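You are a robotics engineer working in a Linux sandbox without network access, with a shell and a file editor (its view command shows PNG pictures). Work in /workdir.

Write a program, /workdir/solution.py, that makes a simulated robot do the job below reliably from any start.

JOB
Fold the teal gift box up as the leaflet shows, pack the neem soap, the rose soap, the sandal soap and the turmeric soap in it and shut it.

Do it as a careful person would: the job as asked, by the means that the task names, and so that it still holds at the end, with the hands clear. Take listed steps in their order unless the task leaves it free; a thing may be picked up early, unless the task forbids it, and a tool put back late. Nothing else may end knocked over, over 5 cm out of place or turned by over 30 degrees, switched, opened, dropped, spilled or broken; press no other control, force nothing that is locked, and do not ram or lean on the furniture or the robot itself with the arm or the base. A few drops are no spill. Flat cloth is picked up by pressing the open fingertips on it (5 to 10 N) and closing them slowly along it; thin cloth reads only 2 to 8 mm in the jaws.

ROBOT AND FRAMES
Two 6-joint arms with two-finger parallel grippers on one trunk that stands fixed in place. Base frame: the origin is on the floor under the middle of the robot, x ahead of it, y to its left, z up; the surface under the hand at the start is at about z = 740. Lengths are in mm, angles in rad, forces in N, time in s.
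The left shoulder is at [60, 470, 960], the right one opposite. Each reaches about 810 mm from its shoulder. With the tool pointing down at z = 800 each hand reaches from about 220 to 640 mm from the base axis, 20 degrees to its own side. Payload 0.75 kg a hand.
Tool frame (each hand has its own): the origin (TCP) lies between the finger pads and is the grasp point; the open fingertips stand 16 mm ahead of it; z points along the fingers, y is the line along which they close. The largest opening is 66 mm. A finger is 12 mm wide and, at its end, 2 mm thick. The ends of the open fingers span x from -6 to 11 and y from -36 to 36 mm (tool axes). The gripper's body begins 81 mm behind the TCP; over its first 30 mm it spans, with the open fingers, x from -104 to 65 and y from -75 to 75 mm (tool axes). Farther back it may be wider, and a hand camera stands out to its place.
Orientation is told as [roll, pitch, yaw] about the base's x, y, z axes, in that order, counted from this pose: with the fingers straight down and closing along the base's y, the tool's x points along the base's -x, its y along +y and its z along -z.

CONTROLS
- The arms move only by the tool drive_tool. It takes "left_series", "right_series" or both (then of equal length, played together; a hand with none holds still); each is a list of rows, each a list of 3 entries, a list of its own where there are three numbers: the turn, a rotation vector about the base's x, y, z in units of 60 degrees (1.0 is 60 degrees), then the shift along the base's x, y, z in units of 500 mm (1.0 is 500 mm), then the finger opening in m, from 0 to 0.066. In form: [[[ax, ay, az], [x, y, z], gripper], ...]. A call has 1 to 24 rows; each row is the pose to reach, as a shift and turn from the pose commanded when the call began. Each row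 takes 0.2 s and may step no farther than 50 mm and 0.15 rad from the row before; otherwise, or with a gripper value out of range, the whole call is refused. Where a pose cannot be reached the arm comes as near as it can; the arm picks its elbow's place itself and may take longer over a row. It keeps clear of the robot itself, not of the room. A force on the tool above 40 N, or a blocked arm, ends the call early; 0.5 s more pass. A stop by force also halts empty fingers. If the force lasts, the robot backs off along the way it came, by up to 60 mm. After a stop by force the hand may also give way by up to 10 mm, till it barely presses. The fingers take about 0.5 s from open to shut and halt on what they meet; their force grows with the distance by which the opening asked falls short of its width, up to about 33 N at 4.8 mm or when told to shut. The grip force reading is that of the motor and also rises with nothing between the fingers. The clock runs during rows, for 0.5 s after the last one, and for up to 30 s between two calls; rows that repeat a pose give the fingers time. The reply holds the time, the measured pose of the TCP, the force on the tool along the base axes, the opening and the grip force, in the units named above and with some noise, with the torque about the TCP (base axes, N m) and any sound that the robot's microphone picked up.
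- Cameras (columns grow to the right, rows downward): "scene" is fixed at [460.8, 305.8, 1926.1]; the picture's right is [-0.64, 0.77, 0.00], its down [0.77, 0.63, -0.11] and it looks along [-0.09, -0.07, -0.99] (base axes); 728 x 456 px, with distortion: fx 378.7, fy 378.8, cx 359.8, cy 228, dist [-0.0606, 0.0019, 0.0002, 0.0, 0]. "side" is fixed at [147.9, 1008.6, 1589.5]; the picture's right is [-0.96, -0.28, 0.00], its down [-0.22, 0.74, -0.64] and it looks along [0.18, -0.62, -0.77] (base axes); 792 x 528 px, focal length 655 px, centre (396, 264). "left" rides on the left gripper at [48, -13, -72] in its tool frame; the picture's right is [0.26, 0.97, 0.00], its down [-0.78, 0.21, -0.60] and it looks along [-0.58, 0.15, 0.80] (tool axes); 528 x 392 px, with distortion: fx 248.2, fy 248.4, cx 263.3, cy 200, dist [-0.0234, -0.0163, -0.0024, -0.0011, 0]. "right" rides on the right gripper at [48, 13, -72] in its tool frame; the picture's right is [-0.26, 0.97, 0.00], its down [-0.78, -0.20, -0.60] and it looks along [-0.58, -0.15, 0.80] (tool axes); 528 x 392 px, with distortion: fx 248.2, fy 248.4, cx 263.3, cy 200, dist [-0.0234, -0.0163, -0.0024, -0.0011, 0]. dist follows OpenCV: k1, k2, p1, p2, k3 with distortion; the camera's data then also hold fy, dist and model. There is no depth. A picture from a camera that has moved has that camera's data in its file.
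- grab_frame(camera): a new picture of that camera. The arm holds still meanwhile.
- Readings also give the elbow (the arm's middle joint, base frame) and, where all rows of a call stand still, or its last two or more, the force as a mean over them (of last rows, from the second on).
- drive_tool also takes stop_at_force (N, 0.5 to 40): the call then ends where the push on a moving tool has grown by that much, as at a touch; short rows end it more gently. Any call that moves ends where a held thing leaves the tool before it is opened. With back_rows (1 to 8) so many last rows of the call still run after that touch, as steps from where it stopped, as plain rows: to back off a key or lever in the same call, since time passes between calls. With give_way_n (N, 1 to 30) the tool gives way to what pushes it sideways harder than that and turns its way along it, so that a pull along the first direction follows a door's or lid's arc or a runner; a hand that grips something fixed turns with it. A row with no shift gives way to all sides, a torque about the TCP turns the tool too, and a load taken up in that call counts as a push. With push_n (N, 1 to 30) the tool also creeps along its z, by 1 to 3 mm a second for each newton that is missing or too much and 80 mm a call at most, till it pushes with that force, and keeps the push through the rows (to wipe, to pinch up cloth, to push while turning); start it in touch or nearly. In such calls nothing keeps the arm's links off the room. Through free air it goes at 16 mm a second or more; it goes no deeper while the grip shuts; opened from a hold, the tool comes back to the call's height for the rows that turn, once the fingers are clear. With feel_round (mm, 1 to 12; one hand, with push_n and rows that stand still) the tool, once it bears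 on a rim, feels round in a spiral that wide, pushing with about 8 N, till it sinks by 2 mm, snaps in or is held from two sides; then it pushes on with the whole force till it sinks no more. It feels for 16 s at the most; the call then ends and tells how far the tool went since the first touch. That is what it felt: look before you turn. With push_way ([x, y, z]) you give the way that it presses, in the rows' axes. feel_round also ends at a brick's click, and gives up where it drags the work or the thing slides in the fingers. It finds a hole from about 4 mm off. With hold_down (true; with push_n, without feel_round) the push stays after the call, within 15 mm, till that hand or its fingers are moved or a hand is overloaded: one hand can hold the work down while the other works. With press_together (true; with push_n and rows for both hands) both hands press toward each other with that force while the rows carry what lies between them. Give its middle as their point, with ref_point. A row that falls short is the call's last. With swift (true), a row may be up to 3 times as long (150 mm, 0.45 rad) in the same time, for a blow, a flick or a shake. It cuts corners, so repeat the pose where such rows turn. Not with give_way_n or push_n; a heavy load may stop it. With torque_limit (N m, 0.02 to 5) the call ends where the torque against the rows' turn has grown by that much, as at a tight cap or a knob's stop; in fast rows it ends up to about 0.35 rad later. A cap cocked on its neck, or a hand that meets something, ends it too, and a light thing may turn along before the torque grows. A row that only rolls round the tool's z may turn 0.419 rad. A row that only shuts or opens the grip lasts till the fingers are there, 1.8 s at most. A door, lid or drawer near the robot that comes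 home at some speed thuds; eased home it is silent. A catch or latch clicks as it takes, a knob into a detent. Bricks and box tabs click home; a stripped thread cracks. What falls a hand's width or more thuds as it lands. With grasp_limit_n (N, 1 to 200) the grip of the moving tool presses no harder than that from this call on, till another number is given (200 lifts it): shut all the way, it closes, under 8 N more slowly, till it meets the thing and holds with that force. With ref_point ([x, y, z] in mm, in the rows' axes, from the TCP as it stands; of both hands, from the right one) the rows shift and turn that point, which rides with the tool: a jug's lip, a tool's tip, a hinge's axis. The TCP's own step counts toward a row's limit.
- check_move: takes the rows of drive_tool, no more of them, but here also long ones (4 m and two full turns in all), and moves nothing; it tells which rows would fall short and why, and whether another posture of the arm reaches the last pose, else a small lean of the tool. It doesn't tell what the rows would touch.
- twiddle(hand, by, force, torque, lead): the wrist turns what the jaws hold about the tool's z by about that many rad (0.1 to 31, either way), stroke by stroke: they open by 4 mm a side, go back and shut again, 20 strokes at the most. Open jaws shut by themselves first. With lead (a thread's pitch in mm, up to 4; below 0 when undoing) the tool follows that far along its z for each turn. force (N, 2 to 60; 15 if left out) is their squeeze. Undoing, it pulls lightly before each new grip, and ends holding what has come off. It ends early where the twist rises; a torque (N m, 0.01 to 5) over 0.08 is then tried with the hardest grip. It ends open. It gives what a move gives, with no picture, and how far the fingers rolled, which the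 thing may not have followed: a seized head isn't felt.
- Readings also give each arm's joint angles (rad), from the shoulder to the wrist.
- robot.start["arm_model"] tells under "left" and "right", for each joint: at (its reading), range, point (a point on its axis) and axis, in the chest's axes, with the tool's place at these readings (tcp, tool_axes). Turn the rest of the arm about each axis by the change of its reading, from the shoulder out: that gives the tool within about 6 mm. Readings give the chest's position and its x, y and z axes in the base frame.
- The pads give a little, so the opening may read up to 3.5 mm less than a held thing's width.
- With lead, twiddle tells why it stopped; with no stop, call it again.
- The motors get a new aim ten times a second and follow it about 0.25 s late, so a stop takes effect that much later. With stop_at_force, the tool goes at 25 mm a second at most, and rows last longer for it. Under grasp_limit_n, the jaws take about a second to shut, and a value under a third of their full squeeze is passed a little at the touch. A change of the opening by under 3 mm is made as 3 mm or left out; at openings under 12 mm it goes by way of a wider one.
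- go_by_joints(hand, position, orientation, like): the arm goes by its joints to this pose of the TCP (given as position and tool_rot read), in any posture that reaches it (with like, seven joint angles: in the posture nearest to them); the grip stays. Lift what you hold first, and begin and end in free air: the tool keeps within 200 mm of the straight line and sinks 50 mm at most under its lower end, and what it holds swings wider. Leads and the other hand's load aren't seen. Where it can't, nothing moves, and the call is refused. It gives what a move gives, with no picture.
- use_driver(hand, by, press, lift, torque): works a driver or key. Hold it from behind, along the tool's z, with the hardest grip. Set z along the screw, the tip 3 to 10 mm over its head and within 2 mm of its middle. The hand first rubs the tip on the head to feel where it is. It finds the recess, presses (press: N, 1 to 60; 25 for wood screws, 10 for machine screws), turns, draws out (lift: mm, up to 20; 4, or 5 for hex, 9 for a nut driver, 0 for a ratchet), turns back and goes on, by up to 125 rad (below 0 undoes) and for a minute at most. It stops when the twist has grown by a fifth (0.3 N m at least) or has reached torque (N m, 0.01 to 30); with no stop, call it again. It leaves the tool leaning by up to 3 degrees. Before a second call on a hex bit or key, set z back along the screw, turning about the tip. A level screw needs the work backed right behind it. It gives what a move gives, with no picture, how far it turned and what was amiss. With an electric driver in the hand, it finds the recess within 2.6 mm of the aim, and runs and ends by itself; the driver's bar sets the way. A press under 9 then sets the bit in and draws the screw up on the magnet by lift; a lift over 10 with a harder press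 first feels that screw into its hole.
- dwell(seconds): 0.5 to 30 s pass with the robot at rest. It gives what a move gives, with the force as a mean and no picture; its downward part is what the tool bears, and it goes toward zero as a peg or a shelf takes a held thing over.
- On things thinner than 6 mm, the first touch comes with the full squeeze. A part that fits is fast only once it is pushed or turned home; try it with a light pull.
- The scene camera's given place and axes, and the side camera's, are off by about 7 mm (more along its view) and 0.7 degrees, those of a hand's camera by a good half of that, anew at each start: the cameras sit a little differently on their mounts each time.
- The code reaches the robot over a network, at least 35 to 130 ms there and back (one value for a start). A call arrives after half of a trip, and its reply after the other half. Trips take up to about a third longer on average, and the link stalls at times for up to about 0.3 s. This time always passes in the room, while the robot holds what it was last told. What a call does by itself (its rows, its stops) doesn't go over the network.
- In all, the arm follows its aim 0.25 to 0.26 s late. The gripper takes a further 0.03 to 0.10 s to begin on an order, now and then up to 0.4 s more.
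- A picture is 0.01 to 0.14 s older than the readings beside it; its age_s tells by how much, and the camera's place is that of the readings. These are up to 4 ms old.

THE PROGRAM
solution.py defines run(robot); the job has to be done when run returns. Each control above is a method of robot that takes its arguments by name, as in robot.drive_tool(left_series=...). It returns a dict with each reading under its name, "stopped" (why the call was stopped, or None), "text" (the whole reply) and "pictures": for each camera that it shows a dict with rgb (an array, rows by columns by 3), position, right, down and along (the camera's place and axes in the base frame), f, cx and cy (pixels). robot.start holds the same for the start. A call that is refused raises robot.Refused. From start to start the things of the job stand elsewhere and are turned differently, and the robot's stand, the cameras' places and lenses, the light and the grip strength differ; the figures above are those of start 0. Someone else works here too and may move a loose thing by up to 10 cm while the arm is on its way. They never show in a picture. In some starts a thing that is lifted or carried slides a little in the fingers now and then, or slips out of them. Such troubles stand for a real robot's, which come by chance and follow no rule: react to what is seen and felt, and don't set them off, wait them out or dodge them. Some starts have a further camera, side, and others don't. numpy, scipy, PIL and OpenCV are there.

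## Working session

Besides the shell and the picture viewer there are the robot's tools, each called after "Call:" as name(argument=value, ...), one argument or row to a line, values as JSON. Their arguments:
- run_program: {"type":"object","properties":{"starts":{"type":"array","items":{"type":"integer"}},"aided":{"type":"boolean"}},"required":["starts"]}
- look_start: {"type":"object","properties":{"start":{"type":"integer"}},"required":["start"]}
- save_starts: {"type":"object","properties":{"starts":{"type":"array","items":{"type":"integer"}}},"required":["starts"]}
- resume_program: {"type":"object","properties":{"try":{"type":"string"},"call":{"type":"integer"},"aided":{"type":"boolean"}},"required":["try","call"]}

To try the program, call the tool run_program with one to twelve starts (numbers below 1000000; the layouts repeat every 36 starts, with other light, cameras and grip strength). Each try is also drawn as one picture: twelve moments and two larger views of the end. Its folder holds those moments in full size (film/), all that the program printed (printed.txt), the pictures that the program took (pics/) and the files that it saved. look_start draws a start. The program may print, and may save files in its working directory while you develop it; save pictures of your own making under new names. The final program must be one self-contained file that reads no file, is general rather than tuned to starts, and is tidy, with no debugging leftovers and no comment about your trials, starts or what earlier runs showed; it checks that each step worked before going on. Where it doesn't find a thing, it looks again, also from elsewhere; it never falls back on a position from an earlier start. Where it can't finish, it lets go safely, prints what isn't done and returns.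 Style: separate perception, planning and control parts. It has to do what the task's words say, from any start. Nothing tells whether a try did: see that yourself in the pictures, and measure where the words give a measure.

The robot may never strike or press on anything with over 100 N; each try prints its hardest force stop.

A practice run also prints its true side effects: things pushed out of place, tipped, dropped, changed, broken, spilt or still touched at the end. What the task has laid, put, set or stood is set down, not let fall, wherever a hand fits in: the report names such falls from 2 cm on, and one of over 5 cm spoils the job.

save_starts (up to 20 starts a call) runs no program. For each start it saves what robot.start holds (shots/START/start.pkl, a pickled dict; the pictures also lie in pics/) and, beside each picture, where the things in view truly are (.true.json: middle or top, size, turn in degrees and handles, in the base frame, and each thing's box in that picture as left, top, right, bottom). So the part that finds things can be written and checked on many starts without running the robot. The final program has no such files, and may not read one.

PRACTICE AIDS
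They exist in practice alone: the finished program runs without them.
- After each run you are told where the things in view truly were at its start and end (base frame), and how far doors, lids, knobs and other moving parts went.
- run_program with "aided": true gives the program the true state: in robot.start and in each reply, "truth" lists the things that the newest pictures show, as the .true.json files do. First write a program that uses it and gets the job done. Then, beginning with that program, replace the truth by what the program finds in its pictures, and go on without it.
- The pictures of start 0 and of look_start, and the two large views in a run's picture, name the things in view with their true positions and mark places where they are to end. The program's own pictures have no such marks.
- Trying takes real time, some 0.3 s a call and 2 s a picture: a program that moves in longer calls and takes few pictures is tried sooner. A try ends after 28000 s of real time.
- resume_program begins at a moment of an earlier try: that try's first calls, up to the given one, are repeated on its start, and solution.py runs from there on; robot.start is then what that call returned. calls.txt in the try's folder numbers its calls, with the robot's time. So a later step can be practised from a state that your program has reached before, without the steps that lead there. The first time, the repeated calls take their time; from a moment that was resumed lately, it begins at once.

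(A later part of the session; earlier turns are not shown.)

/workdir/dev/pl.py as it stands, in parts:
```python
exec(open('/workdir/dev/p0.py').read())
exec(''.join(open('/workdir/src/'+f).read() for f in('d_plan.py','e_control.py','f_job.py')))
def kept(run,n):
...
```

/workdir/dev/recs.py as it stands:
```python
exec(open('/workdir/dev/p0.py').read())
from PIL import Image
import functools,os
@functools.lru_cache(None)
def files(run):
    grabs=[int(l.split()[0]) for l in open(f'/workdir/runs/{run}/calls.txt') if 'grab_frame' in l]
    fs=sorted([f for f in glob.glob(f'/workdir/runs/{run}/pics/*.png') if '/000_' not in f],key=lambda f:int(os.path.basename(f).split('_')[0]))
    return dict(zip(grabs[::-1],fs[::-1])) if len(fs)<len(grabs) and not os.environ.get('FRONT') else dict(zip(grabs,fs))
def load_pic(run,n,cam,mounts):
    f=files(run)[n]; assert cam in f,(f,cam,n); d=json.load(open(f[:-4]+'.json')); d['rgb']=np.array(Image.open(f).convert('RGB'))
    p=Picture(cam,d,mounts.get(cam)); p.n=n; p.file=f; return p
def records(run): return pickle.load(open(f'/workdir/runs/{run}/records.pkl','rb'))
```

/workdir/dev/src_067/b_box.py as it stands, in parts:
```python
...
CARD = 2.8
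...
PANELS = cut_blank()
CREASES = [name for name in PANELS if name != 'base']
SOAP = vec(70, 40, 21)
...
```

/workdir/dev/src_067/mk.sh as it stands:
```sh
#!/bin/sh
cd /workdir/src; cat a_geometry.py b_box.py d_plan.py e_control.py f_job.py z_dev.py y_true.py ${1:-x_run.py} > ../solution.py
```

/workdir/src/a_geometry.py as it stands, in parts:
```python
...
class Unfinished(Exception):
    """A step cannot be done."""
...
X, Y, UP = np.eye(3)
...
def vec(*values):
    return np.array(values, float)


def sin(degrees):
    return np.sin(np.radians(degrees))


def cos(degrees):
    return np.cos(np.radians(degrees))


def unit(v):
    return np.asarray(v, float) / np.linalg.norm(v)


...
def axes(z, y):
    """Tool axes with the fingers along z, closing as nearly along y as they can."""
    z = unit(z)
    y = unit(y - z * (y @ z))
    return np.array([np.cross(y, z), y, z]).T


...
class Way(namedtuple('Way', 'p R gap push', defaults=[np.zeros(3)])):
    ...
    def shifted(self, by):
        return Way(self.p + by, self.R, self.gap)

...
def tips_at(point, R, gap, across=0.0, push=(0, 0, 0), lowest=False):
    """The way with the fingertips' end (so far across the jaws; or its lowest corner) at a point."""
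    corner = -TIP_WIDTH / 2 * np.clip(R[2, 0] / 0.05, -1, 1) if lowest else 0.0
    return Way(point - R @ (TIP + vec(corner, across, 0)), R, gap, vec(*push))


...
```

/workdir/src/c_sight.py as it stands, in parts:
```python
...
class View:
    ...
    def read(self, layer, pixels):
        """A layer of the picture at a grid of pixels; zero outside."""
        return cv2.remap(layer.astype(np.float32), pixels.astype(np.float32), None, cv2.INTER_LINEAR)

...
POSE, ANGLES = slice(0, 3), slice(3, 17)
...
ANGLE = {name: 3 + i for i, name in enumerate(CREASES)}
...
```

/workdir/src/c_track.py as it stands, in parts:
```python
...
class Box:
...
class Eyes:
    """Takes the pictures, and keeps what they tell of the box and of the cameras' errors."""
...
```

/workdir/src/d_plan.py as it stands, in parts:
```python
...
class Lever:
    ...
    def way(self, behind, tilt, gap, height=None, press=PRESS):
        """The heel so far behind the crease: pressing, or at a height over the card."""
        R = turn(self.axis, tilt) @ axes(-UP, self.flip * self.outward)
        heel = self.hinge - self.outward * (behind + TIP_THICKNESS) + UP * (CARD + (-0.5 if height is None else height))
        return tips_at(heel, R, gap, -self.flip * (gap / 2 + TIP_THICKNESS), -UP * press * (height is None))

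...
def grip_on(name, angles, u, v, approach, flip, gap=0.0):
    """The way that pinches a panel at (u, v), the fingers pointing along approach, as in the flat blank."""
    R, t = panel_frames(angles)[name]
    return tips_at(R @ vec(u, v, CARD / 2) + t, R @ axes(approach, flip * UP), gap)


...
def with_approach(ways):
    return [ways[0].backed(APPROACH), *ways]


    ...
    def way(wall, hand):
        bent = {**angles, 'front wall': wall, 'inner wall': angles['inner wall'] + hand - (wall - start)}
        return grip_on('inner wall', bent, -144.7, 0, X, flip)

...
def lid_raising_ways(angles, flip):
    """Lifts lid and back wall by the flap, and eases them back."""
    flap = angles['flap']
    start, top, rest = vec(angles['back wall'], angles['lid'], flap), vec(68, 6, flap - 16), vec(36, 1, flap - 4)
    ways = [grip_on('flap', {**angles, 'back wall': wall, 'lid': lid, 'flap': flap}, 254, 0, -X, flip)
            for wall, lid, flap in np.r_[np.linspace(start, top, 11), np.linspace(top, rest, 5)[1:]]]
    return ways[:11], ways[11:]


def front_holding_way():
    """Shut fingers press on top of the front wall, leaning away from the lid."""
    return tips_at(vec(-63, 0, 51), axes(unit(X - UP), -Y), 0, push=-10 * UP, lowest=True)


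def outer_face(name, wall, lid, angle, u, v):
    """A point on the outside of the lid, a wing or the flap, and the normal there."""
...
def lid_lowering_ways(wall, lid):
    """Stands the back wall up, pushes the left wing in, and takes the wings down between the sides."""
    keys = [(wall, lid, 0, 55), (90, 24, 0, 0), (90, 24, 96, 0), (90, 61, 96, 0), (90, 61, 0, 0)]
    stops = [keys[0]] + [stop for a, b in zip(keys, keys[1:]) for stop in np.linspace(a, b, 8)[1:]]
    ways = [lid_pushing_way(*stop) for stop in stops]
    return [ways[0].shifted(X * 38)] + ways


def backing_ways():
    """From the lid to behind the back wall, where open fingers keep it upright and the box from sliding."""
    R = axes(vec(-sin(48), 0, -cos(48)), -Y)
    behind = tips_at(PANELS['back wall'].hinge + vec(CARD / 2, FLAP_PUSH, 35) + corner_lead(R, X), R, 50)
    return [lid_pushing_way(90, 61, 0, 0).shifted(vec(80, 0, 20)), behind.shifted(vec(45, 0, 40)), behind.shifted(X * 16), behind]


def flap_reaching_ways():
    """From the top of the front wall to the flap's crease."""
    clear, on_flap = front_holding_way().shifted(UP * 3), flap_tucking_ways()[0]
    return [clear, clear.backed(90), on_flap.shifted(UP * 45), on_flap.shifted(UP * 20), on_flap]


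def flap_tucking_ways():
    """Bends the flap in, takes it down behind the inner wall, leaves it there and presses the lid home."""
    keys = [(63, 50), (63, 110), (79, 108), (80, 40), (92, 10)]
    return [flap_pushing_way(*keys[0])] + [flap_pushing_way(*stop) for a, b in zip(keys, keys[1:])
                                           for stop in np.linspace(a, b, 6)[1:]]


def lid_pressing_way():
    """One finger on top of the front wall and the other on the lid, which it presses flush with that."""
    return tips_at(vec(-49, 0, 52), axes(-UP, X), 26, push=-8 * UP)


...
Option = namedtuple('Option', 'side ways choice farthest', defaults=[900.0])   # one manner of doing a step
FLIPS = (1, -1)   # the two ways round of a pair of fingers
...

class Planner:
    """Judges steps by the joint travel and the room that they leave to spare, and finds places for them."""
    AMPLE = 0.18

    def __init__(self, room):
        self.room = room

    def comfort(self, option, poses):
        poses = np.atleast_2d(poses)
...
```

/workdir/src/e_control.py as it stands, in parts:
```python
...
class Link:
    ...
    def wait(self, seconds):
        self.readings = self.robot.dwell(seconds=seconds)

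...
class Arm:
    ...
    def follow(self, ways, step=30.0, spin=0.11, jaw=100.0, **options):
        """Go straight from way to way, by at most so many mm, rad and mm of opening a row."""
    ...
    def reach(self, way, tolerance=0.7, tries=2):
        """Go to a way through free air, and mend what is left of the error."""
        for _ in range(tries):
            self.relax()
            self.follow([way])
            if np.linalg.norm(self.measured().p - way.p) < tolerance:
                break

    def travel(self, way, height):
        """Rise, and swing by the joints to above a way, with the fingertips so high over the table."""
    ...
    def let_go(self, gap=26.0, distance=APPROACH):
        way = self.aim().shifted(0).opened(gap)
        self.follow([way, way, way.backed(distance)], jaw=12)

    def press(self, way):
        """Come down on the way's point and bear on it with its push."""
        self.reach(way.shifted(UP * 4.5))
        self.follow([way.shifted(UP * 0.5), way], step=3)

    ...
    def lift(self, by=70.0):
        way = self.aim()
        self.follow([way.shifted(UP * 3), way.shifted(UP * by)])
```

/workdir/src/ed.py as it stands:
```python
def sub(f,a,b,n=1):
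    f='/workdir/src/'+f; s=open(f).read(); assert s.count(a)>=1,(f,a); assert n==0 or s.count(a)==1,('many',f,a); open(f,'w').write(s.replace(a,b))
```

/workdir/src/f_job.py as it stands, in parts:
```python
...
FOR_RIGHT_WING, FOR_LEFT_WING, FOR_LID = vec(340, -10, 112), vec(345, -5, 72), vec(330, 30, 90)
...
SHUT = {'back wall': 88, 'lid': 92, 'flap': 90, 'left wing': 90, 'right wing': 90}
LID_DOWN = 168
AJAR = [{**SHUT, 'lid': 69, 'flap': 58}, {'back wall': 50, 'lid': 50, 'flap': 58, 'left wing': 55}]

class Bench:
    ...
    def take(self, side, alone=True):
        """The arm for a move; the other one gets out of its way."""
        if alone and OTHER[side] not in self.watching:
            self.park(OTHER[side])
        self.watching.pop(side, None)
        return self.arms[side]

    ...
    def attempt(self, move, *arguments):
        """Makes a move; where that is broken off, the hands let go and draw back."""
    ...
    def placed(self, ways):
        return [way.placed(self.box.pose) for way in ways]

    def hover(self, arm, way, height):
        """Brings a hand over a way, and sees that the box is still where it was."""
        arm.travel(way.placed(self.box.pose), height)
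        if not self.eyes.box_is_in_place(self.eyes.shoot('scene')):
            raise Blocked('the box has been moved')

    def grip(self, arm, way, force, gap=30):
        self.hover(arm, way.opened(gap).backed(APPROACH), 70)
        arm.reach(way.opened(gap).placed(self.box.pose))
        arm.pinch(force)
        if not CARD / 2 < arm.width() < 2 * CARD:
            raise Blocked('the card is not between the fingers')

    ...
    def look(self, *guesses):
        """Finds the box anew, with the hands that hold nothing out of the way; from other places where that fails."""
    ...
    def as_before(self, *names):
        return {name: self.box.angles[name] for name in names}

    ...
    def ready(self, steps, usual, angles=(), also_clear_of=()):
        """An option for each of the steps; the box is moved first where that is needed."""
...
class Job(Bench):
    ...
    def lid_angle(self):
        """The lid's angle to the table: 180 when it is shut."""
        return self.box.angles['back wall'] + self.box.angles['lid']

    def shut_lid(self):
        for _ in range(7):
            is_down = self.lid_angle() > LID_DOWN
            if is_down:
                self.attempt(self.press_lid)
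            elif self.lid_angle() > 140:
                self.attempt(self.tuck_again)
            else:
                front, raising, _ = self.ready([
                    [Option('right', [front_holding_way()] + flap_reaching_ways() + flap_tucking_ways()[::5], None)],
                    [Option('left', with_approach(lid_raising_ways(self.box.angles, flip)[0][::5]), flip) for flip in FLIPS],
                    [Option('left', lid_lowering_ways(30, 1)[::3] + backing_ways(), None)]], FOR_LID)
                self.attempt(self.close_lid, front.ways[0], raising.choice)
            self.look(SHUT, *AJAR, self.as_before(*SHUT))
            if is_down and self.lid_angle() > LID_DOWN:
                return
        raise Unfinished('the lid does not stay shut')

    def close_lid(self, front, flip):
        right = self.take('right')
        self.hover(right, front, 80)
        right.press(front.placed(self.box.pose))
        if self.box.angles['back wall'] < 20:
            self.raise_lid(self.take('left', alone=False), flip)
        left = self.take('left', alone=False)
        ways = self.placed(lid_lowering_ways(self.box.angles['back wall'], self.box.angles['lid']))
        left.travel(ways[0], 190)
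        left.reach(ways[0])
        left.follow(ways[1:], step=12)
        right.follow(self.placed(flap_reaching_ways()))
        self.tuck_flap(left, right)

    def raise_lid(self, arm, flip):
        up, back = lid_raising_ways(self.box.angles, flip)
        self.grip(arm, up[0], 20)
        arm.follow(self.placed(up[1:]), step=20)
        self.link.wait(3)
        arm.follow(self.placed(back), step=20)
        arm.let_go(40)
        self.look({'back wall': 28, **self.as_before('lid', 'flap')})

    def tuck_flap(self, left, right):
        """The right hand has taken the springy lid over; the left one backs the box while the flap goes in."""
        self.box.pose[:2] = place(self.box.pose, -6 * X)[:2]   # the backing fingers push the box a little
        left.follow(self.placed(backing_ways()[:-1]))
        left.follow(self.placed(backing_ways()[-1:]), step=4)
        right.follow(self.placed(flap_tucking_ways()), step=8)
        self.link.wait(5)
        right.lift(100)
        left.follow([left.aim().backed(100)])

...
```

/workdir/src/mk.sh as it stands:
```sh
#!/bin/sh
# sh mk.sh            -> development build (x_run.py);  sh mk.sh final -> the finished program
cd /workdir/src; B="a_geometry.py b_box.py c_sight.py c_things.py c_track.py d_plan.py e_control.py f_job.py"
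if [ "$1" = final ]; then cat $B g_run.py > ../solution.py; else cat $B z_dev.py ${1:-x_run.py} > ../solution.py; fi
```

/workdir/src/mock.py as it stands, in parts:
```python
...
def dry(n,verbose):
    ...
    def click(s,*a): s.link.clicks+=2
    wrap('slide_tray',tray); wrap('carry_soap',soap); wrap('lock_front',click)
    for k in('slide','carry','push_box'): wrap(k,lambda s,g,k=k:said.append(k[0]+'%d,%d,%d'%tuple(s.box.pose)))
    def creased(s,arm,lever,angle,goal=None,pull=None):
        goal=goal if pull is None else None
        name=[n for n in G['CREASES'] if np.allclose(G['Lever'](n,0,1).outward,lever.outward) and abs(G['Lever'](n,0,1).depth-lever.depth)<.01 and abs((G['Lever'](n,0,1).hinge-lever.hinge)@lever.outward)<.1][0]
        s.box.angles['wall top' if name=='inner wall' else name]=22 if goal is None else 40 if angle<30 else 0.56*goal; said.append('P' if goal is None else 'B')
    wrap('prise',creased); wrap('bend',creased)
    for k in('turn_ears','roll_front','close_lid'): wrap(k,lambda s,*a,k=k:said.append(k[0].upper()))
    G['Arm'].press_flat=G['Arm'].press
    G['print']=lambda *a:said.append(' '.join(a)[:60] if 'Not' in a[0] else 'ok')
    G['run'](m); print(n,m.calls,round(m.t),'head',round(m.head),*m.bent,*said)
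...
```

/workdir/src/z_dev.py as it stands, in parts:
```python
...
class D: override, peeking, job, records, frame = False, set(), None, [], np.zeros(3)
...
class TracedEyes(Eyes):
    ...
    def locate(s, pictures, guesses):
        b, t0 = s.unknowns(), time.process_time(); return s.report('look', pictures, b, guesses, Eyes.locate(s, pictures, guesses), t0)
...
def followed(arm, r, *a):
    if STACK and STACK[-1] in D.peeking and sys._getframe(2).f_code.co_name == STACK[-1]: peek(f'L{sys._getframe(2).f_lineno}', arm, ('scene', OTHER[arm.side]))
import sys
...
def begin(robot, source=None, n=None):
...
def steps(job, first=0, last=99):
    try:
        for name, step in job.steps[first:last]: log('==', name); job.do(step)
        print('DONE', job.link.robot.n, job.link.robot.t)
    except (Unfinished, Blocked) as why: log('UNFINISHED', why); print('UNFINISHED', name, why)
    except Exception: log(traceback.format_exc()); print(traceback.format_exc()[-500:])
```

```bash
cd /workdir; cut -c1-220 runs/091_start19/log.txt
```

```text
== shutting the lid
  close_lid
   pinch 2.0 20.2
      659 grip l err [-2. -1.  1.] w 2.0/0 g 20.2 F [-1.  2.  1.] | [-2. -1. -0.] fw=89 wt=88 iw=91 f=52 ls=89 lfe=90 lw=50 rs=89 rfe=90 rw=89
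      663 up3 l err [-1.  1. -1.] w 2.0/0 g 20.4 F [ -1.   1. -12.] | [-2. -1.  0.] l=6 f=49
      664    holder r err [-0.  0.  1.] w 0.0/0 g 25.5 F [-1. -0. 16.] | [-2. -1.  0.]
      668 up5 l err [ 1.  1. -1.] w 2.0/0 g 19.6 F [  0.   1. -13.] TILT 2 | [-1. -1.  0.] l=11 f=46
      669    holder r err [-0.  0.  1.] w 0.0/0 g 25.9 F [-1.  1. 17.] TILT 2 | [-1. -1.  0.]
      673 up7 l err [ 2.  0. -1.] w 2.0/0 g 20.4 F [13.  8. -3.] TILT 2 | [-1. -1.  0.] l=23 f=41
      674    holder r err [-1.  0.  1.] w 0.0/0 g 25.8 F [-1.  1. 18.] TILT 2 | [-1. -1.  0.]
      678 up9 l err [ 2.  0. -1.] w 2.0/0 g 20.0 F [17.  9. -6.] TILT 4 | [-1. -1.  0.] l=36 f=35
      679    holder r err [-1. -0.  1.] w 0.0/0 g 26.2 F [-3.  1. 18.] TILT 4 | [-1. -1.  0.]
      683 up11 l err [0. 0. 1.] w 2.0/0 g 20.1 F [24.  9. -6.] TILT 3 | [-1. -1.  0.] l=34 f=31
      684    holder r err [-1. -0.  1.] w 0.0/0 g 26.2 F [-2.  0. 18.] TILT 3 | [-1. -1.  0.]
      689 back l err [-1.  1. -0.] w 2.0/0 g 20.2 F [-17. -11.  -5.] | [-2. -1.  0.] l=14 f=45
693 t1367 look [349   8  98] e [-1.2  2.9 -0.4] 209/2  fw=83(89) wt=61(89) iw=101(90) bw=24(20) l=10(15) f=46 lfe=83(90) rfe=81(90) 1.0s
UNFINISHED enough
```

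```bash
cd /workdir/src; cat > /tmp/e4.py <<'EOF'
from ed import sub
f='d_plan.py'
sub(f,'''    """Lifts lid and back wall by the flap, and eases them back."""
''','''    """Lifts lid and back wall by the flap, keeping them taut so that only the back wall's crease gives, and eases them back."""
''')
sub(f,'''    ways = [grip_on('flap', {**angles, 'back wall': wall, 'lid': lid, 'flap': flap}, 254, 0, -X, flip)
            for wall, lid, flap in np.r_[np.linspace(start, top, 11), np.linspace(top, rest, 5)[1:]]]
    return ways[:11], ways[11:]
''','''    ways = [grip_on('flap', {**angles, 'back wall': wall, 'lid': lid, 'flap': flap}, 254, 0, -X, flip)
            for wall, lid, flap in np.r_[np.linspace(start, top, 11), np.linspace(top, rest, 5)[1:]]]
    stretch = np.interp(range(15), (0, 3, 10, 14), (0, 4, 4, 0))
    ways = [way.shifted(unit(way.p - PANELS['back wall'].hinge) * by) for way, by in zip(ways, stretch)]
    return ways[:11], ways[11:]


def soap_holding_way():
    """Shut fingers hold the packed box down by a soap of the front row."""
    return tips_at(vec(-9, -41, CARD + SOAP[2] - 1), axes(vec(sin(25), 0, -cos(25)), -Y), 0, push=-12 * UP, lowest=True)
''')
sub(f,'''class Planner:''','''def lid_steps(angles):
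    """The options for the right hand and the left one in shutting the lid and, before that, for raising it."""
    return [[Option('right', [soap_holding_way(), front_holding_way()] + flap_reaching_ways() + flap_tucking_ways()[::5], None)],
            [Option('left', lid_lowering_ways(30, 1)[::3] + backing_ways(), None)],
            [Option('left', with_approach(lid_raising_ways(angles, flip)[0][::5]), flip) for flip in FLIPS]]


class Planner:''')
f='f_job.py'
s=open(f).read()
a=s.index("    def shut_lid(self):"); b=s.index("    def tuck_flap(self")
s=s[:a]+'''    def shut_lid(self):
        for _ in range(9):
            is_down, guesses = self.lid_angle() > LID_DOWN, [SHUT, *AJAR]
            if is_down:
                self.attempt(self.press_lid)
            elif self.lid_angle() > 140:
                self.attempt(self.tuck_again)
            elif self.box.angles['back wall'] > min(35, 20 + self.box.angles['lid'] / 2):
                self.ready(lid_steps(self.box.angles)[:2], FOR_LID)
                self.attempt(self.close_lid)
            else:
                self.attempt(self.raise_lid, self.ready(lid_steps(self.box.angles), FOR_LID)[2].choice)
                guesses = RAISED
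            self.look(*guesses, self.as_before(*guesses[0]))
            if is_down and self.lid_angle() > LID_DOWN:
                return
        raise Unfinished('the lid does not stay shut')

    def bear_on(self, way, height):
        arm = self.take('right')
        self.hover(arm, way, height)
        arm.press(way.placed(self.box.pose))
        return arm

    def raise_lid(self, flip):
        holder, arm = self.bear_on(soap_holding_way(), 80), self.take('left', alone=False)
        up, back = lid_raising_ways(self.box.angles, flip)
        self.grip(arm, up[0], 20)
        arm.follow(self.placed(up[1:]), step=20)
        self.link.wait(3)
        arm.follow(self.placed(back), step=20)
        arm.let_go(40)
        holder.lift()

    def close_lid(self):
        right, left = self.bear_on(front_holding_way(), 80), self.take('left', alone=False)
        ways = self.placed(lid_lowering_ways(self.box.angles['back wall'], self.box.angles['lid']))
        left.travel(ways[0], 190)
        left.reach(ways[0])
        left.follow(ways[1:], step=12)
        right.follow(self.placed(flap_reaching_ways()))
        self.tuck_flap(left, right)

'''+s[b:]
open(f,'w').write(s)
sub(f,'''        right = self.take('right')
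        self.hover(right, lid_pressing_way(), 100)
        right.press(lid_pressing_way().placed(self.box.pose))
        self.link.wait(3)
''','''        right = self.bear_on(lid_pressing_way(), 100)
        self.link.wait(3)
''')
sub(f,"LID_DOWN = 168\n","RAISED = [{'back wall': 28, 'lid': 2, 'flap': 48}, {'back wall': 14, 'lid': 20, 'flap': 48}]\nLID_DOWN = 168\n")
EOF
PYTHONPATH=. python3 /tmp/e4.py; cat /workdir/dev/relook.py; cat > /tmp/t2.py <<'EOF'
exec(open('/workdir/dev/recs.py').read())
exec(open('/workdir/src/d_plan.py').read()); exec(open('/workdir/src/e_control.py').read()); exec(open('/workdir/src/f_job.py').read())
np.set_printoptions(precision=0,suppress=True,linewidth=200)
for run,n in (('089_start19',663),('091_start19',693),('089_start33',695),('089_start0',650),('089_start16',660),('089_start22',633),('089_start30',643)):
    mounts,recs=records(run); r=[r for r in recs if r['pics'][-1][0]==n][0]
    pics=[load_pic(run,k,c,mounts) for k,c in r['pics']]
    E=Eyes.__new__(Eyes); E.box=Box(); x=r['before']; E.box.pose,E.box.angles,E.errors=x[:3].copy(),dict(zip(CREASES,x[ANGLES])),x[17:]; E.worked=set(CREASES); E.mounts=mounts
    E.locate(pics,RAISED+[{k:E.box.angles[k] for k in RAISED[0]}])
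    print(run,[c for k,c in r['pics']],[round(E.box.angles[k]) for k in RAISED[0]],[r['true'][ANGLE[k]] for k in RAISED[0]])
EOF
python3 /tmp/t2.py
```

```text
import sys
exec(open('/workdir/dev/recs.py').read())
SHORT = {n: ''.join(w[0] for w in n.split()) for n in CREASES}
def filled(recs):
    T=np.array([r['true'] for r in recs]); out=T.copy()
    for j in range(3,17):
        k=np.flatnonzero(~np.isnan(T[:,j]))
        for i in np.flatnonzero(np.isnan(T[:,j])):
            a,b=k[k<i],k[k>i]
            if len(a) and len(b) and abs(T[a[-1],j]-T[b[0],j])<4: out[i,j]=T[b[0],j]
    return out
allerr=[]
for run in sys.argv[1:]:
    mounts,recs=records(run); T=filled(recs); angles=None; worked=set(); n=0; t0=time.time()
    for r,true in zip(recs,T):
        if r['kind']!='look' or np.isnan(true[0]) or r['th']['teal gift box']['centre'][2]>748: continue
        pics=[load_pic(run,k,c,mounts) for k,c in r['pics']]
        e=Eyes.__new__(Eyes); e.box=Box(); b=r['before']; e.box.pose=b[:3].copy(); e.box.angles=dict(angles or zip(CREASES,b[3:17])); e.errors=b[17:]; e.worked=worked; pics=[p for p in pics if p.p[2]>900 or len(pics)>3]
        fits=[]; e.adopt=lambda f:(fits.append(f),Eyes.adopt(e,f))[1]
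        ok=e.locate(pics,r['guesses']); x=fits[-1].x; angles=e.box.angles; err=x[:17]-true; n+=1
        iw,wt=ANGLE['inner wall'],ANGLE['wall top']; err[iw]+=err[wt]; err[wt]=0; allerr.append(err)
        bad=[c for c in CREASES if abs(err[ANGLE[c]])>6]
        if bad or not ok or len(fits)>1 or np.abs(err[:2]).max()>3.5: print(run,r['pics'][-1][0],ok,len(fits),f'{fits[-1].agreeing}/{fits[-1].contradicted}',err[:3],*[f'{SHORT[c]}={x[ANGLE[c]]:.0f}({true[ANGLE[c]]:.0f})' for c in bad])
    print(run,n,'looks',round((time.time()-t0)/max(n,1),1),'s each')
print('rms',np.sqrt(np.nanmean(np.array(allerr)**2,0)))
089_start19 ['scene', 'left'] [13, 21, 44] [np.float64(10.1), np.float64(23.6), np.float64(nan)]
091_start19 ['scene', 'left'] [23, 11, 46] [np.float64(19.6), np.float64(14.6), np.float64(nan)]
089_start33 ['scene', 'left'] [26, 5, 46] [np.float64(28.4), np.float64(nan), np.float64(nan)]
089_start0 ['scene', 'left'] [28, 4, 55] [np.float64(28.9), np.float64(nan), np.float64(nan)]
089_start16 ['scene', 'left'] [27, 3, 48] [np.float64(28.2), np.float64(nan), np.float64(nan)]
089_start22 ['scene', 'left'] [27, 3, 46] [np.float64(27.6), np.float64(nan), np.float64(nan)]
089_start30 ['scene', 'left'] [27, 5, 52] [np.float64(28.8), np.float64(nan), np.float64(nan)]
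```

```bash
cd /workdir/src; cat > x_lid.py <<'EOF'
def run(robot):
    D.peeking = {'raise_lid', 'close_lid', 'tuck_flap'}
    job = begin(robot, '089_start19', 646)
    steps(job, 6, 7)
EOF
sed -i "s/('scene', OTHER\[arm.side\]))/CAMERAS)/" z_dev.py; sh mk.sh x_lid.py
```

```text
(no output)
```

Call:
resume_program(
  try="089_start19",
  call=646,
  aided=true,
)

```text
start 19: the program ran to its end; ended at 1506 s after 110 calls; force stops 0; side effects: soap dish was pushed out of place; picture: runs/092_start19/film.png
truly, at the start (base frame, mm): teal gift box middle [275.0, 112.0, 741.0], turned -120.0 degrees; neem soap middle [422.0, -205.0, 754.0], turned -65.0 degrees; teal gift box inside top [276.0, 111.0, 743.0], turned -120.0 degrees; rose soap middle [344.0, -236.0, 754.0], turned -70.0 degrees; sandal soap middle [461.0, -301.0, 754.0], turned -72.0 degrees; turmeric soap middle [383.0, -332.0, 754.0], turned -66.0 degrees; teal gift box back wall middle [353.0, 66.0, 741.0], turned to -0.0 degrees (shut 90.0, open 0.0); teal gift box lid middle [427.0, 23.0, 741.0], turned to -0.0 degrees (shut 90.0, open 0.0); teal gift box right back ear middle [290.0, -42.0, 741.0], turned to 0.0 degrees (shut 90.0, open 0.0); teal gift box left back ear middle [416.0, 175.0, 741.0], turned to 0.0 degrees (shut 90.0, open 0.0); teal gift box right lid wing middle [372.0, -78.0, 741.0], turned to 0.0 degrees (shut 90.0, open 0.0); teal gift box left lid wing middle [488.0, 121.0, 741.0], turned to 0.0 degrees (shut 90.0, open 0.0); teal gift box right side middle [212.0, 3.0, 741.0], turned to 0.0 degrees (shut 90.0, open 0.0); teal gift box left side middle [338.0, 220.0, 741.0], turned to 0.0 degrees (shut 90.0, open 0.0); teal gift box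 lid flap middle [497.0, -18.0, 741.0], turned to 0.0 degrees (shut 90.0, open 0.0); teal gift box front wall middle [197.0, 158.0, 741.0], turned to -0.0 degrees (shut 90.0, open 0.0)
truly, at the end (base frame, mm): teal gift box middle [352.0, -1.0, 741.0], turned 8.0 degrees; neem soap middle [314.0, -25.0, 753.0], turned 7.0 degrees; teal gift box inside top [351.0, 1.0, 743.0], turned 8.0 degrees; rose soap middle [394.0, -13.0, 753.0], turned 8.0 degrees; sandal soap middle [309.0, 27.0, 753.0], turned -173.0 degrees; turmeric soap middle [388.0, 38.0, 753.0], turned -173.0 degrees; guest soap tray middle [454.0, -351.0, 747.0], turned -158.0 degrees; teal gift box wall top middle [361.0, -64.0, 790.0], turned to 88.6 degrees (shut 90.0, open 0.0); teal gift box front wall middle [361.0, -67.0, 766.0], turned to 89.4 degrees (shut 90.0, open 0.0); box leaflet middle [527.0, 576.0, 873.0], turned -92.0 degrees; teal gift box inner wall middle [360.0, -60.0, 766.0], turned to 91.2 degrees (shut 90.0, open 0.0); teal gift box lid flap middle [360.0, -56.0, 770.0], turned to 88.6 degrees (shut 90.0, open 0.0); teal gift box lid middle [351.0, 5.0, 790.0], turned to 90.7 degrees (shut 90.0, open 0.0); teal gift box right lid wing middle [448.0, 15.0, 772.0], turned to 89.3 degrees (shut 90.0, open 0.0); teal gift box right side middle [453.0, 13.0, 766.0], turned to 89.1 degrees (shut 90.0, open 0.0)
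truly, parts that move: teal gift box back wall turns from 90 (shut) to 0 (open) degrees: -0 at the start, -0 to 90.5 on the way, 89.2 at the end; teal gift box lid turns from 90 (shut) to 0 (open) degrees: -0 at the start, -0 to 90.7 on the way, 90.7 at the end; teal gift box right back ear turns from 90 (shut) to 0 (open) degrees: 0 at the start, 0 to 90 on the way, 89.5 at the end; teal gift box left back ear turns from 90 (shut) to 0 (open) degrees: 0 at the start, 0 to 90 on the way, 89.5 at the end; teal gift box right lid wing turns from 90 (shut) to 0 (open) degrees: 0 at the start, 0 to 89.3 on the way, 89.3 at the end; teal gift box left lid wing turns from 90 (shut) to 0 (open) degrees: 0 at the start, 0 to 87.6 on the way, 87.6 at the end; teal gift box right side turns from 90 (shut) to 0 (open) degrees: 0 at the start, 0 to 89.1 on the way, 89.1 at the end; teal gift box left side turns from 90 (shut) to 0 (open) degrees: 0 at the start, 0 to 89.1 on the way, 89.1 at the end
DONE 756 1505.9
```

```bash
cd /workdir; cut -c1-220 runs/092_start19/log.txt
```

```text
== shutting the lid
  raise_lid
   pinch 2.0 20.4
      661 L1901 l err [ 0. -0. -4.] w 2.0/0 g 20.0 F [ 24.  11. -11.] | [-0.  0.  0.] fw=89 wt=88 iw=91 bw=62 l=14 f=34 lbe=87 rs=89 rbe=87 rw=89
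      666 L1903 l err [-1.  0. -0.] w 2.0/0 g 20.7 F [-11.  -7.  -0.] | [-0.  0.  0.] bw=30 l=9 f=48 lw=50 rfe=90 rbe=83
674 t1368 look [349   8  98] e [-1.   1.5 -0.2] 331/3  fw=84(89) wt=61(88) iw=101(91) bw=24 l=14(6) f=44(48) rfe=80(90) 2.4s
  raise_lid
   pinch 2.0 19.9
      689 L1901 l err [ 1.  1. -5.] w 2.0/0 g 20.5 F [ 19.  10. -11.] | [-2. -1.  0.] bw=65 f=28 rbe=88
      694 L1903 l err [-1.  1. -1.] w 2.0/0 g 20.2 F [-13.  -9.  -3.] | [-2. -1.  0.] bw=32 l=6 f=39 rbe=84
702 t1416 look [348   9  98] e [-1.2  2.  -0.2] 319/6  wt=61(88) iw=101(91) bw=28 l=11(6) f=33(40) rfe=80(90) 1.9s
  close_lid
      716 L1912 l err [ 0. -4. -0.] w 63.0/65 g 1.0 F [10.  2. -3.] | [-2. -1.  0.] l=61 f=50 ls=89 lfe=90 lbe=90 lw=87
      720 L1913 r err [ 0. -0.  5.] w 41.8/42 g 0.1 F [ 7. -6.  7.] | [-2. -1.  0.] f=53
  tuck_flap
      724 L1919 l err [-0. -1.  1.] w 49.8/50 g 0.0 F [10.  9.  6.] | [ 4. -1.  0.] bw=90 rbe=90
      728 L1920 l err [ 1. -3.  0.] w 49.8/50 g 0.1 F [15.  9.  7.] | [ 1. -1. -0.] f=58
      733 L1921 r err [ 2. -0.  5.] w 43.8/45 g 0.4 F [-15.  17.   5.] | [-3. -3. -0.] l=90 f=90
      739 L1924 l err [-3. -2. -1.] w 49.8/50 g 0.0 F [-10. -10.  -8.] | [-4. -3. -0.]
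744 t1482 look [352   1  98] e [-1.1  1.2  0. ] 313/0  wt=60(88) iw=100(91) bw=88 l=86(90) f=91(90) lw=90 rw=90(89) 3.6s
  press_lid
756 t1506 look [352   2  98] e [-1.2  1.7 -0.1] 343/0  wt=60(89) iw=100(91) bw=89 l=86(91) f=92(89) lw=90 rbe=83 rw=90(89) 3.3s
```

```bash
cd /workdir/src; python3 - <<'EOF'
from ed import sub
sub('f_job.py',"self.box.angles['back wall'] > min(35, 20 + self.box.angles['lid'] / 2):","self.box.angles['back wall'] > 19:")
EOF
cat > x_run.py <<'EOF'
def run(robot):
    steps(begin(robot), 0, 99)
EOF
sh mk.sh final; python3 - <<'EOF'
from ed import sub
sub('mock.py',"for k in('turn_ears','roll_front','close_lid')","for k in('turn_ears','roll_front','raise_lid','close_lid')")
EOF
timeout 560 python3 mock.py 1 2 4 5 2>&1 | tail -30
```

```text
MOCK close close_lid right [414. -18. 853.] [13. 97.]
1 421 1045 head 1247 0.4 carry_soap T560,-290 s320,70,2 P B B c370,-50,25 P B B c350,0,90 T T c340,-60,95 P B B R c350,-10,112 P B B c340,-10,72 P B P B T520,-310 c350,20,95 R C p347,43,95 T437,-183 ok
MOCK close close_lid right [384. -73. 852.] [11. 28.]
2 425 1074 head 1253 0.42 carry_soap T690,-250 s340,50,-17 P B B c370,-50,25 P B B c350,0,90 T T c340,-60,95 P B B R c350,-10,112 P B B c340,-10,72 P B P B T490,-250 R C p403,184,72 T447,-33 ok
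MOCK close close_lid right [410. -14. 853.] [12. 87.]
4 410 1039 head 1246 0.42 carry_soap s340,100,20 P B B c370,-50,30 P B B c350,0,90 T T c340,-60,95 P B B R c350,-10,112 P B B c340,-10,72 P B P B T510,-280 c350,30,90 R C T559,-269 ok
MOCK close close_lid right [414. -18. 853.] [13. 97.]
5 410 1042 head 0 0.42 carry_soap T580,-300 P B B c370,-50,25 P B B c350,0,90 T T c340,-60,95 P B B R c350,-10,112 P B B c340,-10,72 P B P B T520,-310 c350,20,95 R C T460,-211 ok
```

```bash
cd /workdir/src; sh mk.sh
```

```text
(no output)
```

Call:
run_program(
  starts=[1,2,4,6,8,11,12,13,15,17],
  aided=true,
)

```text
start 1: the program ran to its end; ended at 1537 s after 754 calls; force stops 4, the hardest at 40 N; side effects: none; picture: runs/093_start1/film.png
truly, at the start (base frame, mm): teal gift box middle [298.0, 138.0, 741.0], turned -88.0 degrees; neem soap middle [380.0, -218.0, 754.0], turned 73.0 degrees; teal gift box inside top [300.0, 138.0, 743.0], turned -88.0 degrees; rose soap middle [459.0, -246.0, 754.0], turned 68.0 degrees; sandal soap middle [415.0, -120.0, 754.0], turned 66.0 degrees; turmeric soap middle [494.0, -148.0, 754.0], turned 72.0 degrees; teal gift box back wall middle [389.0, 142.0, 741.0], turned to -0.0 degrees (shut 90.0, open 0.0); teal gift box right side middle [304.0, 13.0, 741.0], turned to 0.0 degrees (shut 90.0, open 0.0); teal gift box right back ear middle [394.0, 17.0, 741.0], turned to 0.0 degrees (shut 90.0, open 0.0); teal gift box front wall middle [208.0, 135.0, 741.0], turned to -0.0 degrees (shut 90.0, open 0.0); guest soap tray middle [437.0, -183.0, 747.0], turned -20.0 degrees; teal gift box lid middle [474.0, 146.0, 741.0], turned to -0.0 degrees (shut 90.0, open 0.0); teal gift box left side middle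 [293.0, 264.0, 741.0], turned to 0.0 degrees (shut 90.0, open 0.0); teal gift box wall top middle [180.0, 133.0, 741.0], turned to -0.0 degrees (shut 90.0, open 0.0); teal gift box left back ear middle [383.0, 268.0, 741.0], turned to 0.0 degrees (shut 90.0, open 0.0); teal gift box right front ear middle [211.0, 9.0, 741.0], turned to -0.0 degrees (shut 90.0, open 0.0)
truly, at the end (base frame, mm): teal gift box middle [346.0, 43.0, 741.0], turned 4.0 degrees; neem soap middle [304.0, 25.0, 753.0], turned 3.0 degrees; teal gift box inside top [346.0, 44.0, 743.0], turned 4.0 degrees; rose soap middle [386.0, 26.0, 753.0], turned -176.0 degrees; sandal soap middle [302.0, 79.0, 753.0], turned -177.0 degrees; turmeric soap middle [381.0, 84.0, 753.0], turned -178.0 degrees; guest soap tray middle [444.0, -184.0, 747.0], turned -20.0 degrees; teal gift box wall top middle [351.0, -21.0, 789.0], turned to 94.5 degrees (shut 90.0, open 0.0); teal gift box right front ear middle [423.0, -16.0, 766.0], turned to 89.6 degrees (shut 90.0, open 0.0); teal gift box front wall middle [351.0, -24.0, 766.0], turned to 89.4 degrees (shut 90.0, open 0.0); teal gift box inner wall middle [350.0, -17.0, 765.0], turned to 85.1 degrees (shut 90.0, open 0.0); teal gift box lid flap middle [350.0, -13.0, 769.0], turned to 86.3 degrees (shut 90.0, open 0.0); teal gift box left back ear middle [268.0, 101.0, 766.0], turned to 89.4 degrees (shut 90.0, open 0.0); teal gift box back wall middle [342.0, 110.0, 766.0], turned to 87.3 degrees (shut 90.0, open 0.0); teal gift box left front ear middle [279.0, -26.0, 766.0], turned to 89.6 degrees (shut 90.0, open 0.0)
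truly, parts that move: teal gift box back wall turns from 90 (shut) to 0 (open) degrees: -0 at the start, -0.5 to 90.5 on the way, 87.3 at the end; teal gift box right side turns from 90 (shut) to 0 (open) degrees: 0 at the start, 0 to 144.6 on the way, 89.8 at the end; teal gift box right back ear turns from 90 (shut) to 0 (open) degrees: 0 at the start, -23.4 to 149.4 on the way, 89.4 at the end; teal gift box front wall turns from 90 (shut) to 0 (open) degrees: -0 at the start, -3.3 to 91.8 on the way, 89.4 at the end; teal gift box lid turns from 90 (shut) to 0 (open) degrees: -0 at the start, -0.2 to 92.8 on the way, 92.8 at the end; teal gift box left side turns from 90 (shut) to 0 (open) degrees: 0 at the start, 0 to 141.2 on the way, 89.8 at the end; teal gift box wall top turns from 90 (shut) to 0 (open) degrees: -0 at the start, -0.1 to 108.4 on the way, 94.5 at the end; teal gift box left back ear turns from 90 (shut) to 0 (open) degrees: 0 at the start, -14.2 to 151.2 on the way, 89.4 at the end
DONE 754 1537.1

start 2: the program ran to its end; ended at 1471 s after 668 calls; force stops 3, the hardest at 40 N; side effects: none; picture: runs/093_start2/film.png
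truly, at the start (base frame, mm): teal gift box middle [301.0, 260.0, 741.0], turned -107.0 degrees; neem soap middle [395.0, 9.0, 754.0], turned 3.0 degrees; teal gift box inside top [302.0, 260.0, 743.0], turned -107.0 degrees; rose soap middle [395.0, -75.0, 754.0], turned -2.0 degrees; sandal soap middle [499.0, 9.0, 754.0], turned -4.0 degrees; turmeric soap middle [499.0, -75.0, 754.0], turned 2.0 degrees; teal gift box left back ear middle [424.0, 353.0, 741.0], turned to 0.0 degrees (shut 90.0, open 0.0); teal gift box back wall middle [387.0, 233.0, 741.0], turned to -0.0 degrees (shut 90.0, open 0.0); teal gift box left side middle [338.0, 380.0, 741.0], turned to 0.0 degrees (shut 90.0, open 0.0); teal gift box left lid wing middle [506.0, 316.0, 741.0], turned to 0.0 degrees (shut 90.0, open 0.0); guest soap tray middle [447.0, -33.0, 747.0], turned -90.0 degrees; teal gift box lid middle [469.0, 207.0, 741.0], turned to -0.0 degrees (shut 90.0, open 0.0); teal gift box left front ear middle [250.0, 408.0, 741.0], turned to -0.0 degrees (shut 90.0, open 0.0); teal gift box lid flap middle [546.0, 183.0, 741.0], turned to 0.0 degrees (shut 90.0, open 0.0); teal gift box front wall middle [214.0, 287.0, 741.0], turned to -0.0 degrees (shut 90.0, open 0.0); teal gift box right back ear middle [349.0, 113.0, 741.0], turned to 0.0 degrees (shut 90.0, open 0.0)
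truly, at the end (base frame, mm): teal gift box middle [418.0, 185.0, 741.0], turned -21.0 degrees; neem soap middle [375.0, 184.0, 753.0], turned -21.0 degrees; teal gift box inside top [418.0, 187.0, 743.0], turned -21.0 degrees; rose soap middle [449.0, 154.0, 753.0], turned 159.0 degrees; sandal soap middle [391.0, 235.0, 753.0], turned 160.0 degrees; turmeric soap middle [473.0, 201.0, 753.0], turned 159.0 degrees; teal gift box left back ear middle [371.0, 272.0, 766.0], turned to 89.4 degrees (shut 90.0, open 0.0); teal gift box left lid wing middle [328.0, 225.0, 772.0], turned to 87.7 degrees (shut 90.0, open 0.0); teal gift box left side middle [323.0, 222.0, 766.0], turned to 89.6 degrees (shut 90.0, open 0.0); teal gift box lid middle [420.0, 192.0, 790.0], turned to 92.5 degrees (shut 90.0, open 0.0); teal gift box back wall middle [442.0, 249.0, 766.0], turned to 87.3 degrees (shut 90.0, open 0.0); teal gift box left front ear middle [327.0, 152.0, 766.0], turned to 89.6 degrees (shut 90.0, open 0.0); teal gift box wall top middle [395.0, 126.0, 790.0], turned to 87.0 degrees (shut 90.0, open 0.0); guest soap tray middle [437.0, -43.0, 747.0], turned -92.0 degrees; teal gift box lid flap middle [398.0, 133.0, 770.0], turned to 85.7 degrees (shut 90.0, open 0.0); teal gift box inner wall middle [396.0, 129.0, 766.0], turned to 93.5 degrees (shut 90.0, open 0.0)
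truly, parts that move: teal gift box left back ear turns from 90 (shut) to 0 (open) degrees: 0 at the start, -22.4 to 152.5 on the way, 89.4 at the end; teal gift box back wall turns from 90 (shut) to 0 (open) degrees: -0 at the start, -0.6 to 90.5 on the way, 87.3 at the end; teal gift box left side turns from 90 (shut) to 0 (open) degrees: 0 at the start, 0 to 144.3 on the way, 89.6 at the end; teal gift box left lid wing turns from 90 (shut) to 0 (open) degrees: 0 at the start, 0 to 90.1 on the way, 87.7 at the end; teal gift box lid turns from 90 (shut) to 0 (open) degrees: -0 at the start, -0 to 92.5 on the way, 92.5 at the end; teal gift box left front ear turns from 90 (shut) to 0 (open) degrees: -0 at the start, -22.4 to 151.5 on the way, 89.6 at the end; teal gift box lid flap turns from 90 (shut) to 0 (open) degrees: 0 at the start, 0 to 92.2 on the way, 85.7 at the end; teal gift box front wall turns from 90 (shut) to 0 (open) degrees: -0 at the start, -2.6 to 90.7 on the way, 89.5 at the end
DONE 668 1470.0

start 4: the program ran to its end; ended at 1580 s after 758 calls; force stops 0; side effects: none; picture: runs/093_start4/film.png
truly, at the start (base frame, mm): teal gift box middle [370.0, 152.0, 741.0], turned -70.0 degrees; neem soap middle [577.0, -205.0, 754.0], turned -64.0 degrees; teal gift box inside top [372.0, 153.0, 743.0], turned -70.0 degrees; rose soap middle [500.0, -238.0, 754.0], turned -69.0 degrees; sandal soap middle [618.0, -300.0, 754.0], turned -71.0 degrees; turmeric soap middle [541.0, -333.0, 754.0], turned -65.0 degrees; teal gift box front wall middle [285.0, 121.0, 741.0], turned to -0.0 degrees (shut 90.0, open 0.0); teal gift box wall top middle [260.0, 111.0, 741.0], turned to -0.0 degrees (shut 90.0, open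 0.0); teal gift box right front ear middle [327.0, 3.0, 741.0], turned to -0.0 degrees (shut 90.0, open 0.0); teal gift box right side middle [414.0, 35.0, 741.0], turned to 0.0 degrees (shut 90.0, open 0.0); teal gift box inner wall middle [234.0, 102.0, 741.0], turned to -0.0 degrees (shut 90.0, open 0.0); teal gift box back wall middle [455.0, 184.0, 741.0], turned to -0.0 degrees (shut 90.0, open 0.0); teal gift box right back ear middle [499.0, 66.0, 741.0], turned to 0.0 degrees (shut 90.0, open 0.0); teal gift box left front ear middle [240.0, 238.0, 741.0], turned to -0.0 degrees (shut 90.0, open 0.0); teal gift box left side middle [327.0, 270.0, 741.0], turned to 0.0 degrees (shut 90.0, open 0.0); teal gift box left back ear middle [411.0, 301.0, 741.0], turned to 0.0 degrees (shut 90.0, open 0.0)
truly, at the end (base frame, mm): teal gift box middle [352.0, 18.0, 741.0], turned -2.0 degrees; neem soap middle [310.0, 4.0, 753.0], turned -4.0 degrees; teal gift box inside top [352.0, 19.0, 743.0], turned -2.0 degrees; rose soap middle [387.0, -13.0, 753.0], turned -5.0 degrees; sandal soap middle [310.0, 56.0, 753.0], turned 178.0 degrees; turmeric soap middle [393.0, 45.0, 753.0], turned 175.0 degrees; guest soap tray middle [555.0, -263.0, 747.0], turned -158.0 degrees; teal gift box right front ear middle [422.0, -49.0, 766.0], turned to 89.6 degrees (shut 90.0, open 0.0); teal gift box wall top middle [350.0, -46.0, 790.0], turned to 90.3 degrees (shut 90.0, open 0.0); teal gift box front wall middle [349.0, -49.0, 766.0], turned to 89.5 degrees (shut 90.0, open 0.0); teal gift box inner wall middle [350.0, -43.0, 766.0], turned to 90.3 degrees (shut 90.0, open 0.0); teal gift box lid flap middle [350.0, -38.0, 770.0], turned to 85.6 degrees (shut 90.0,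 open 0.0); teal gift box left front ear middle [277.0, -43.0, 766.0], turned to 89.6 degrees (shut 90.0, open 0.0); teal gift box right side middle [454.0, 14.0, 766.0], turned to 89.2 degrees (shut 90.0, open 0.0); teal gift box left back ear middle [280.0, 84.0, 766.0], turned to 89.4 degrees (shut 90.0, open 0.0); teal gift box right lid wing middle [450.0, 18.0, 772.0], turned to 88.3 degrees (shut 90.0, open 0.0)
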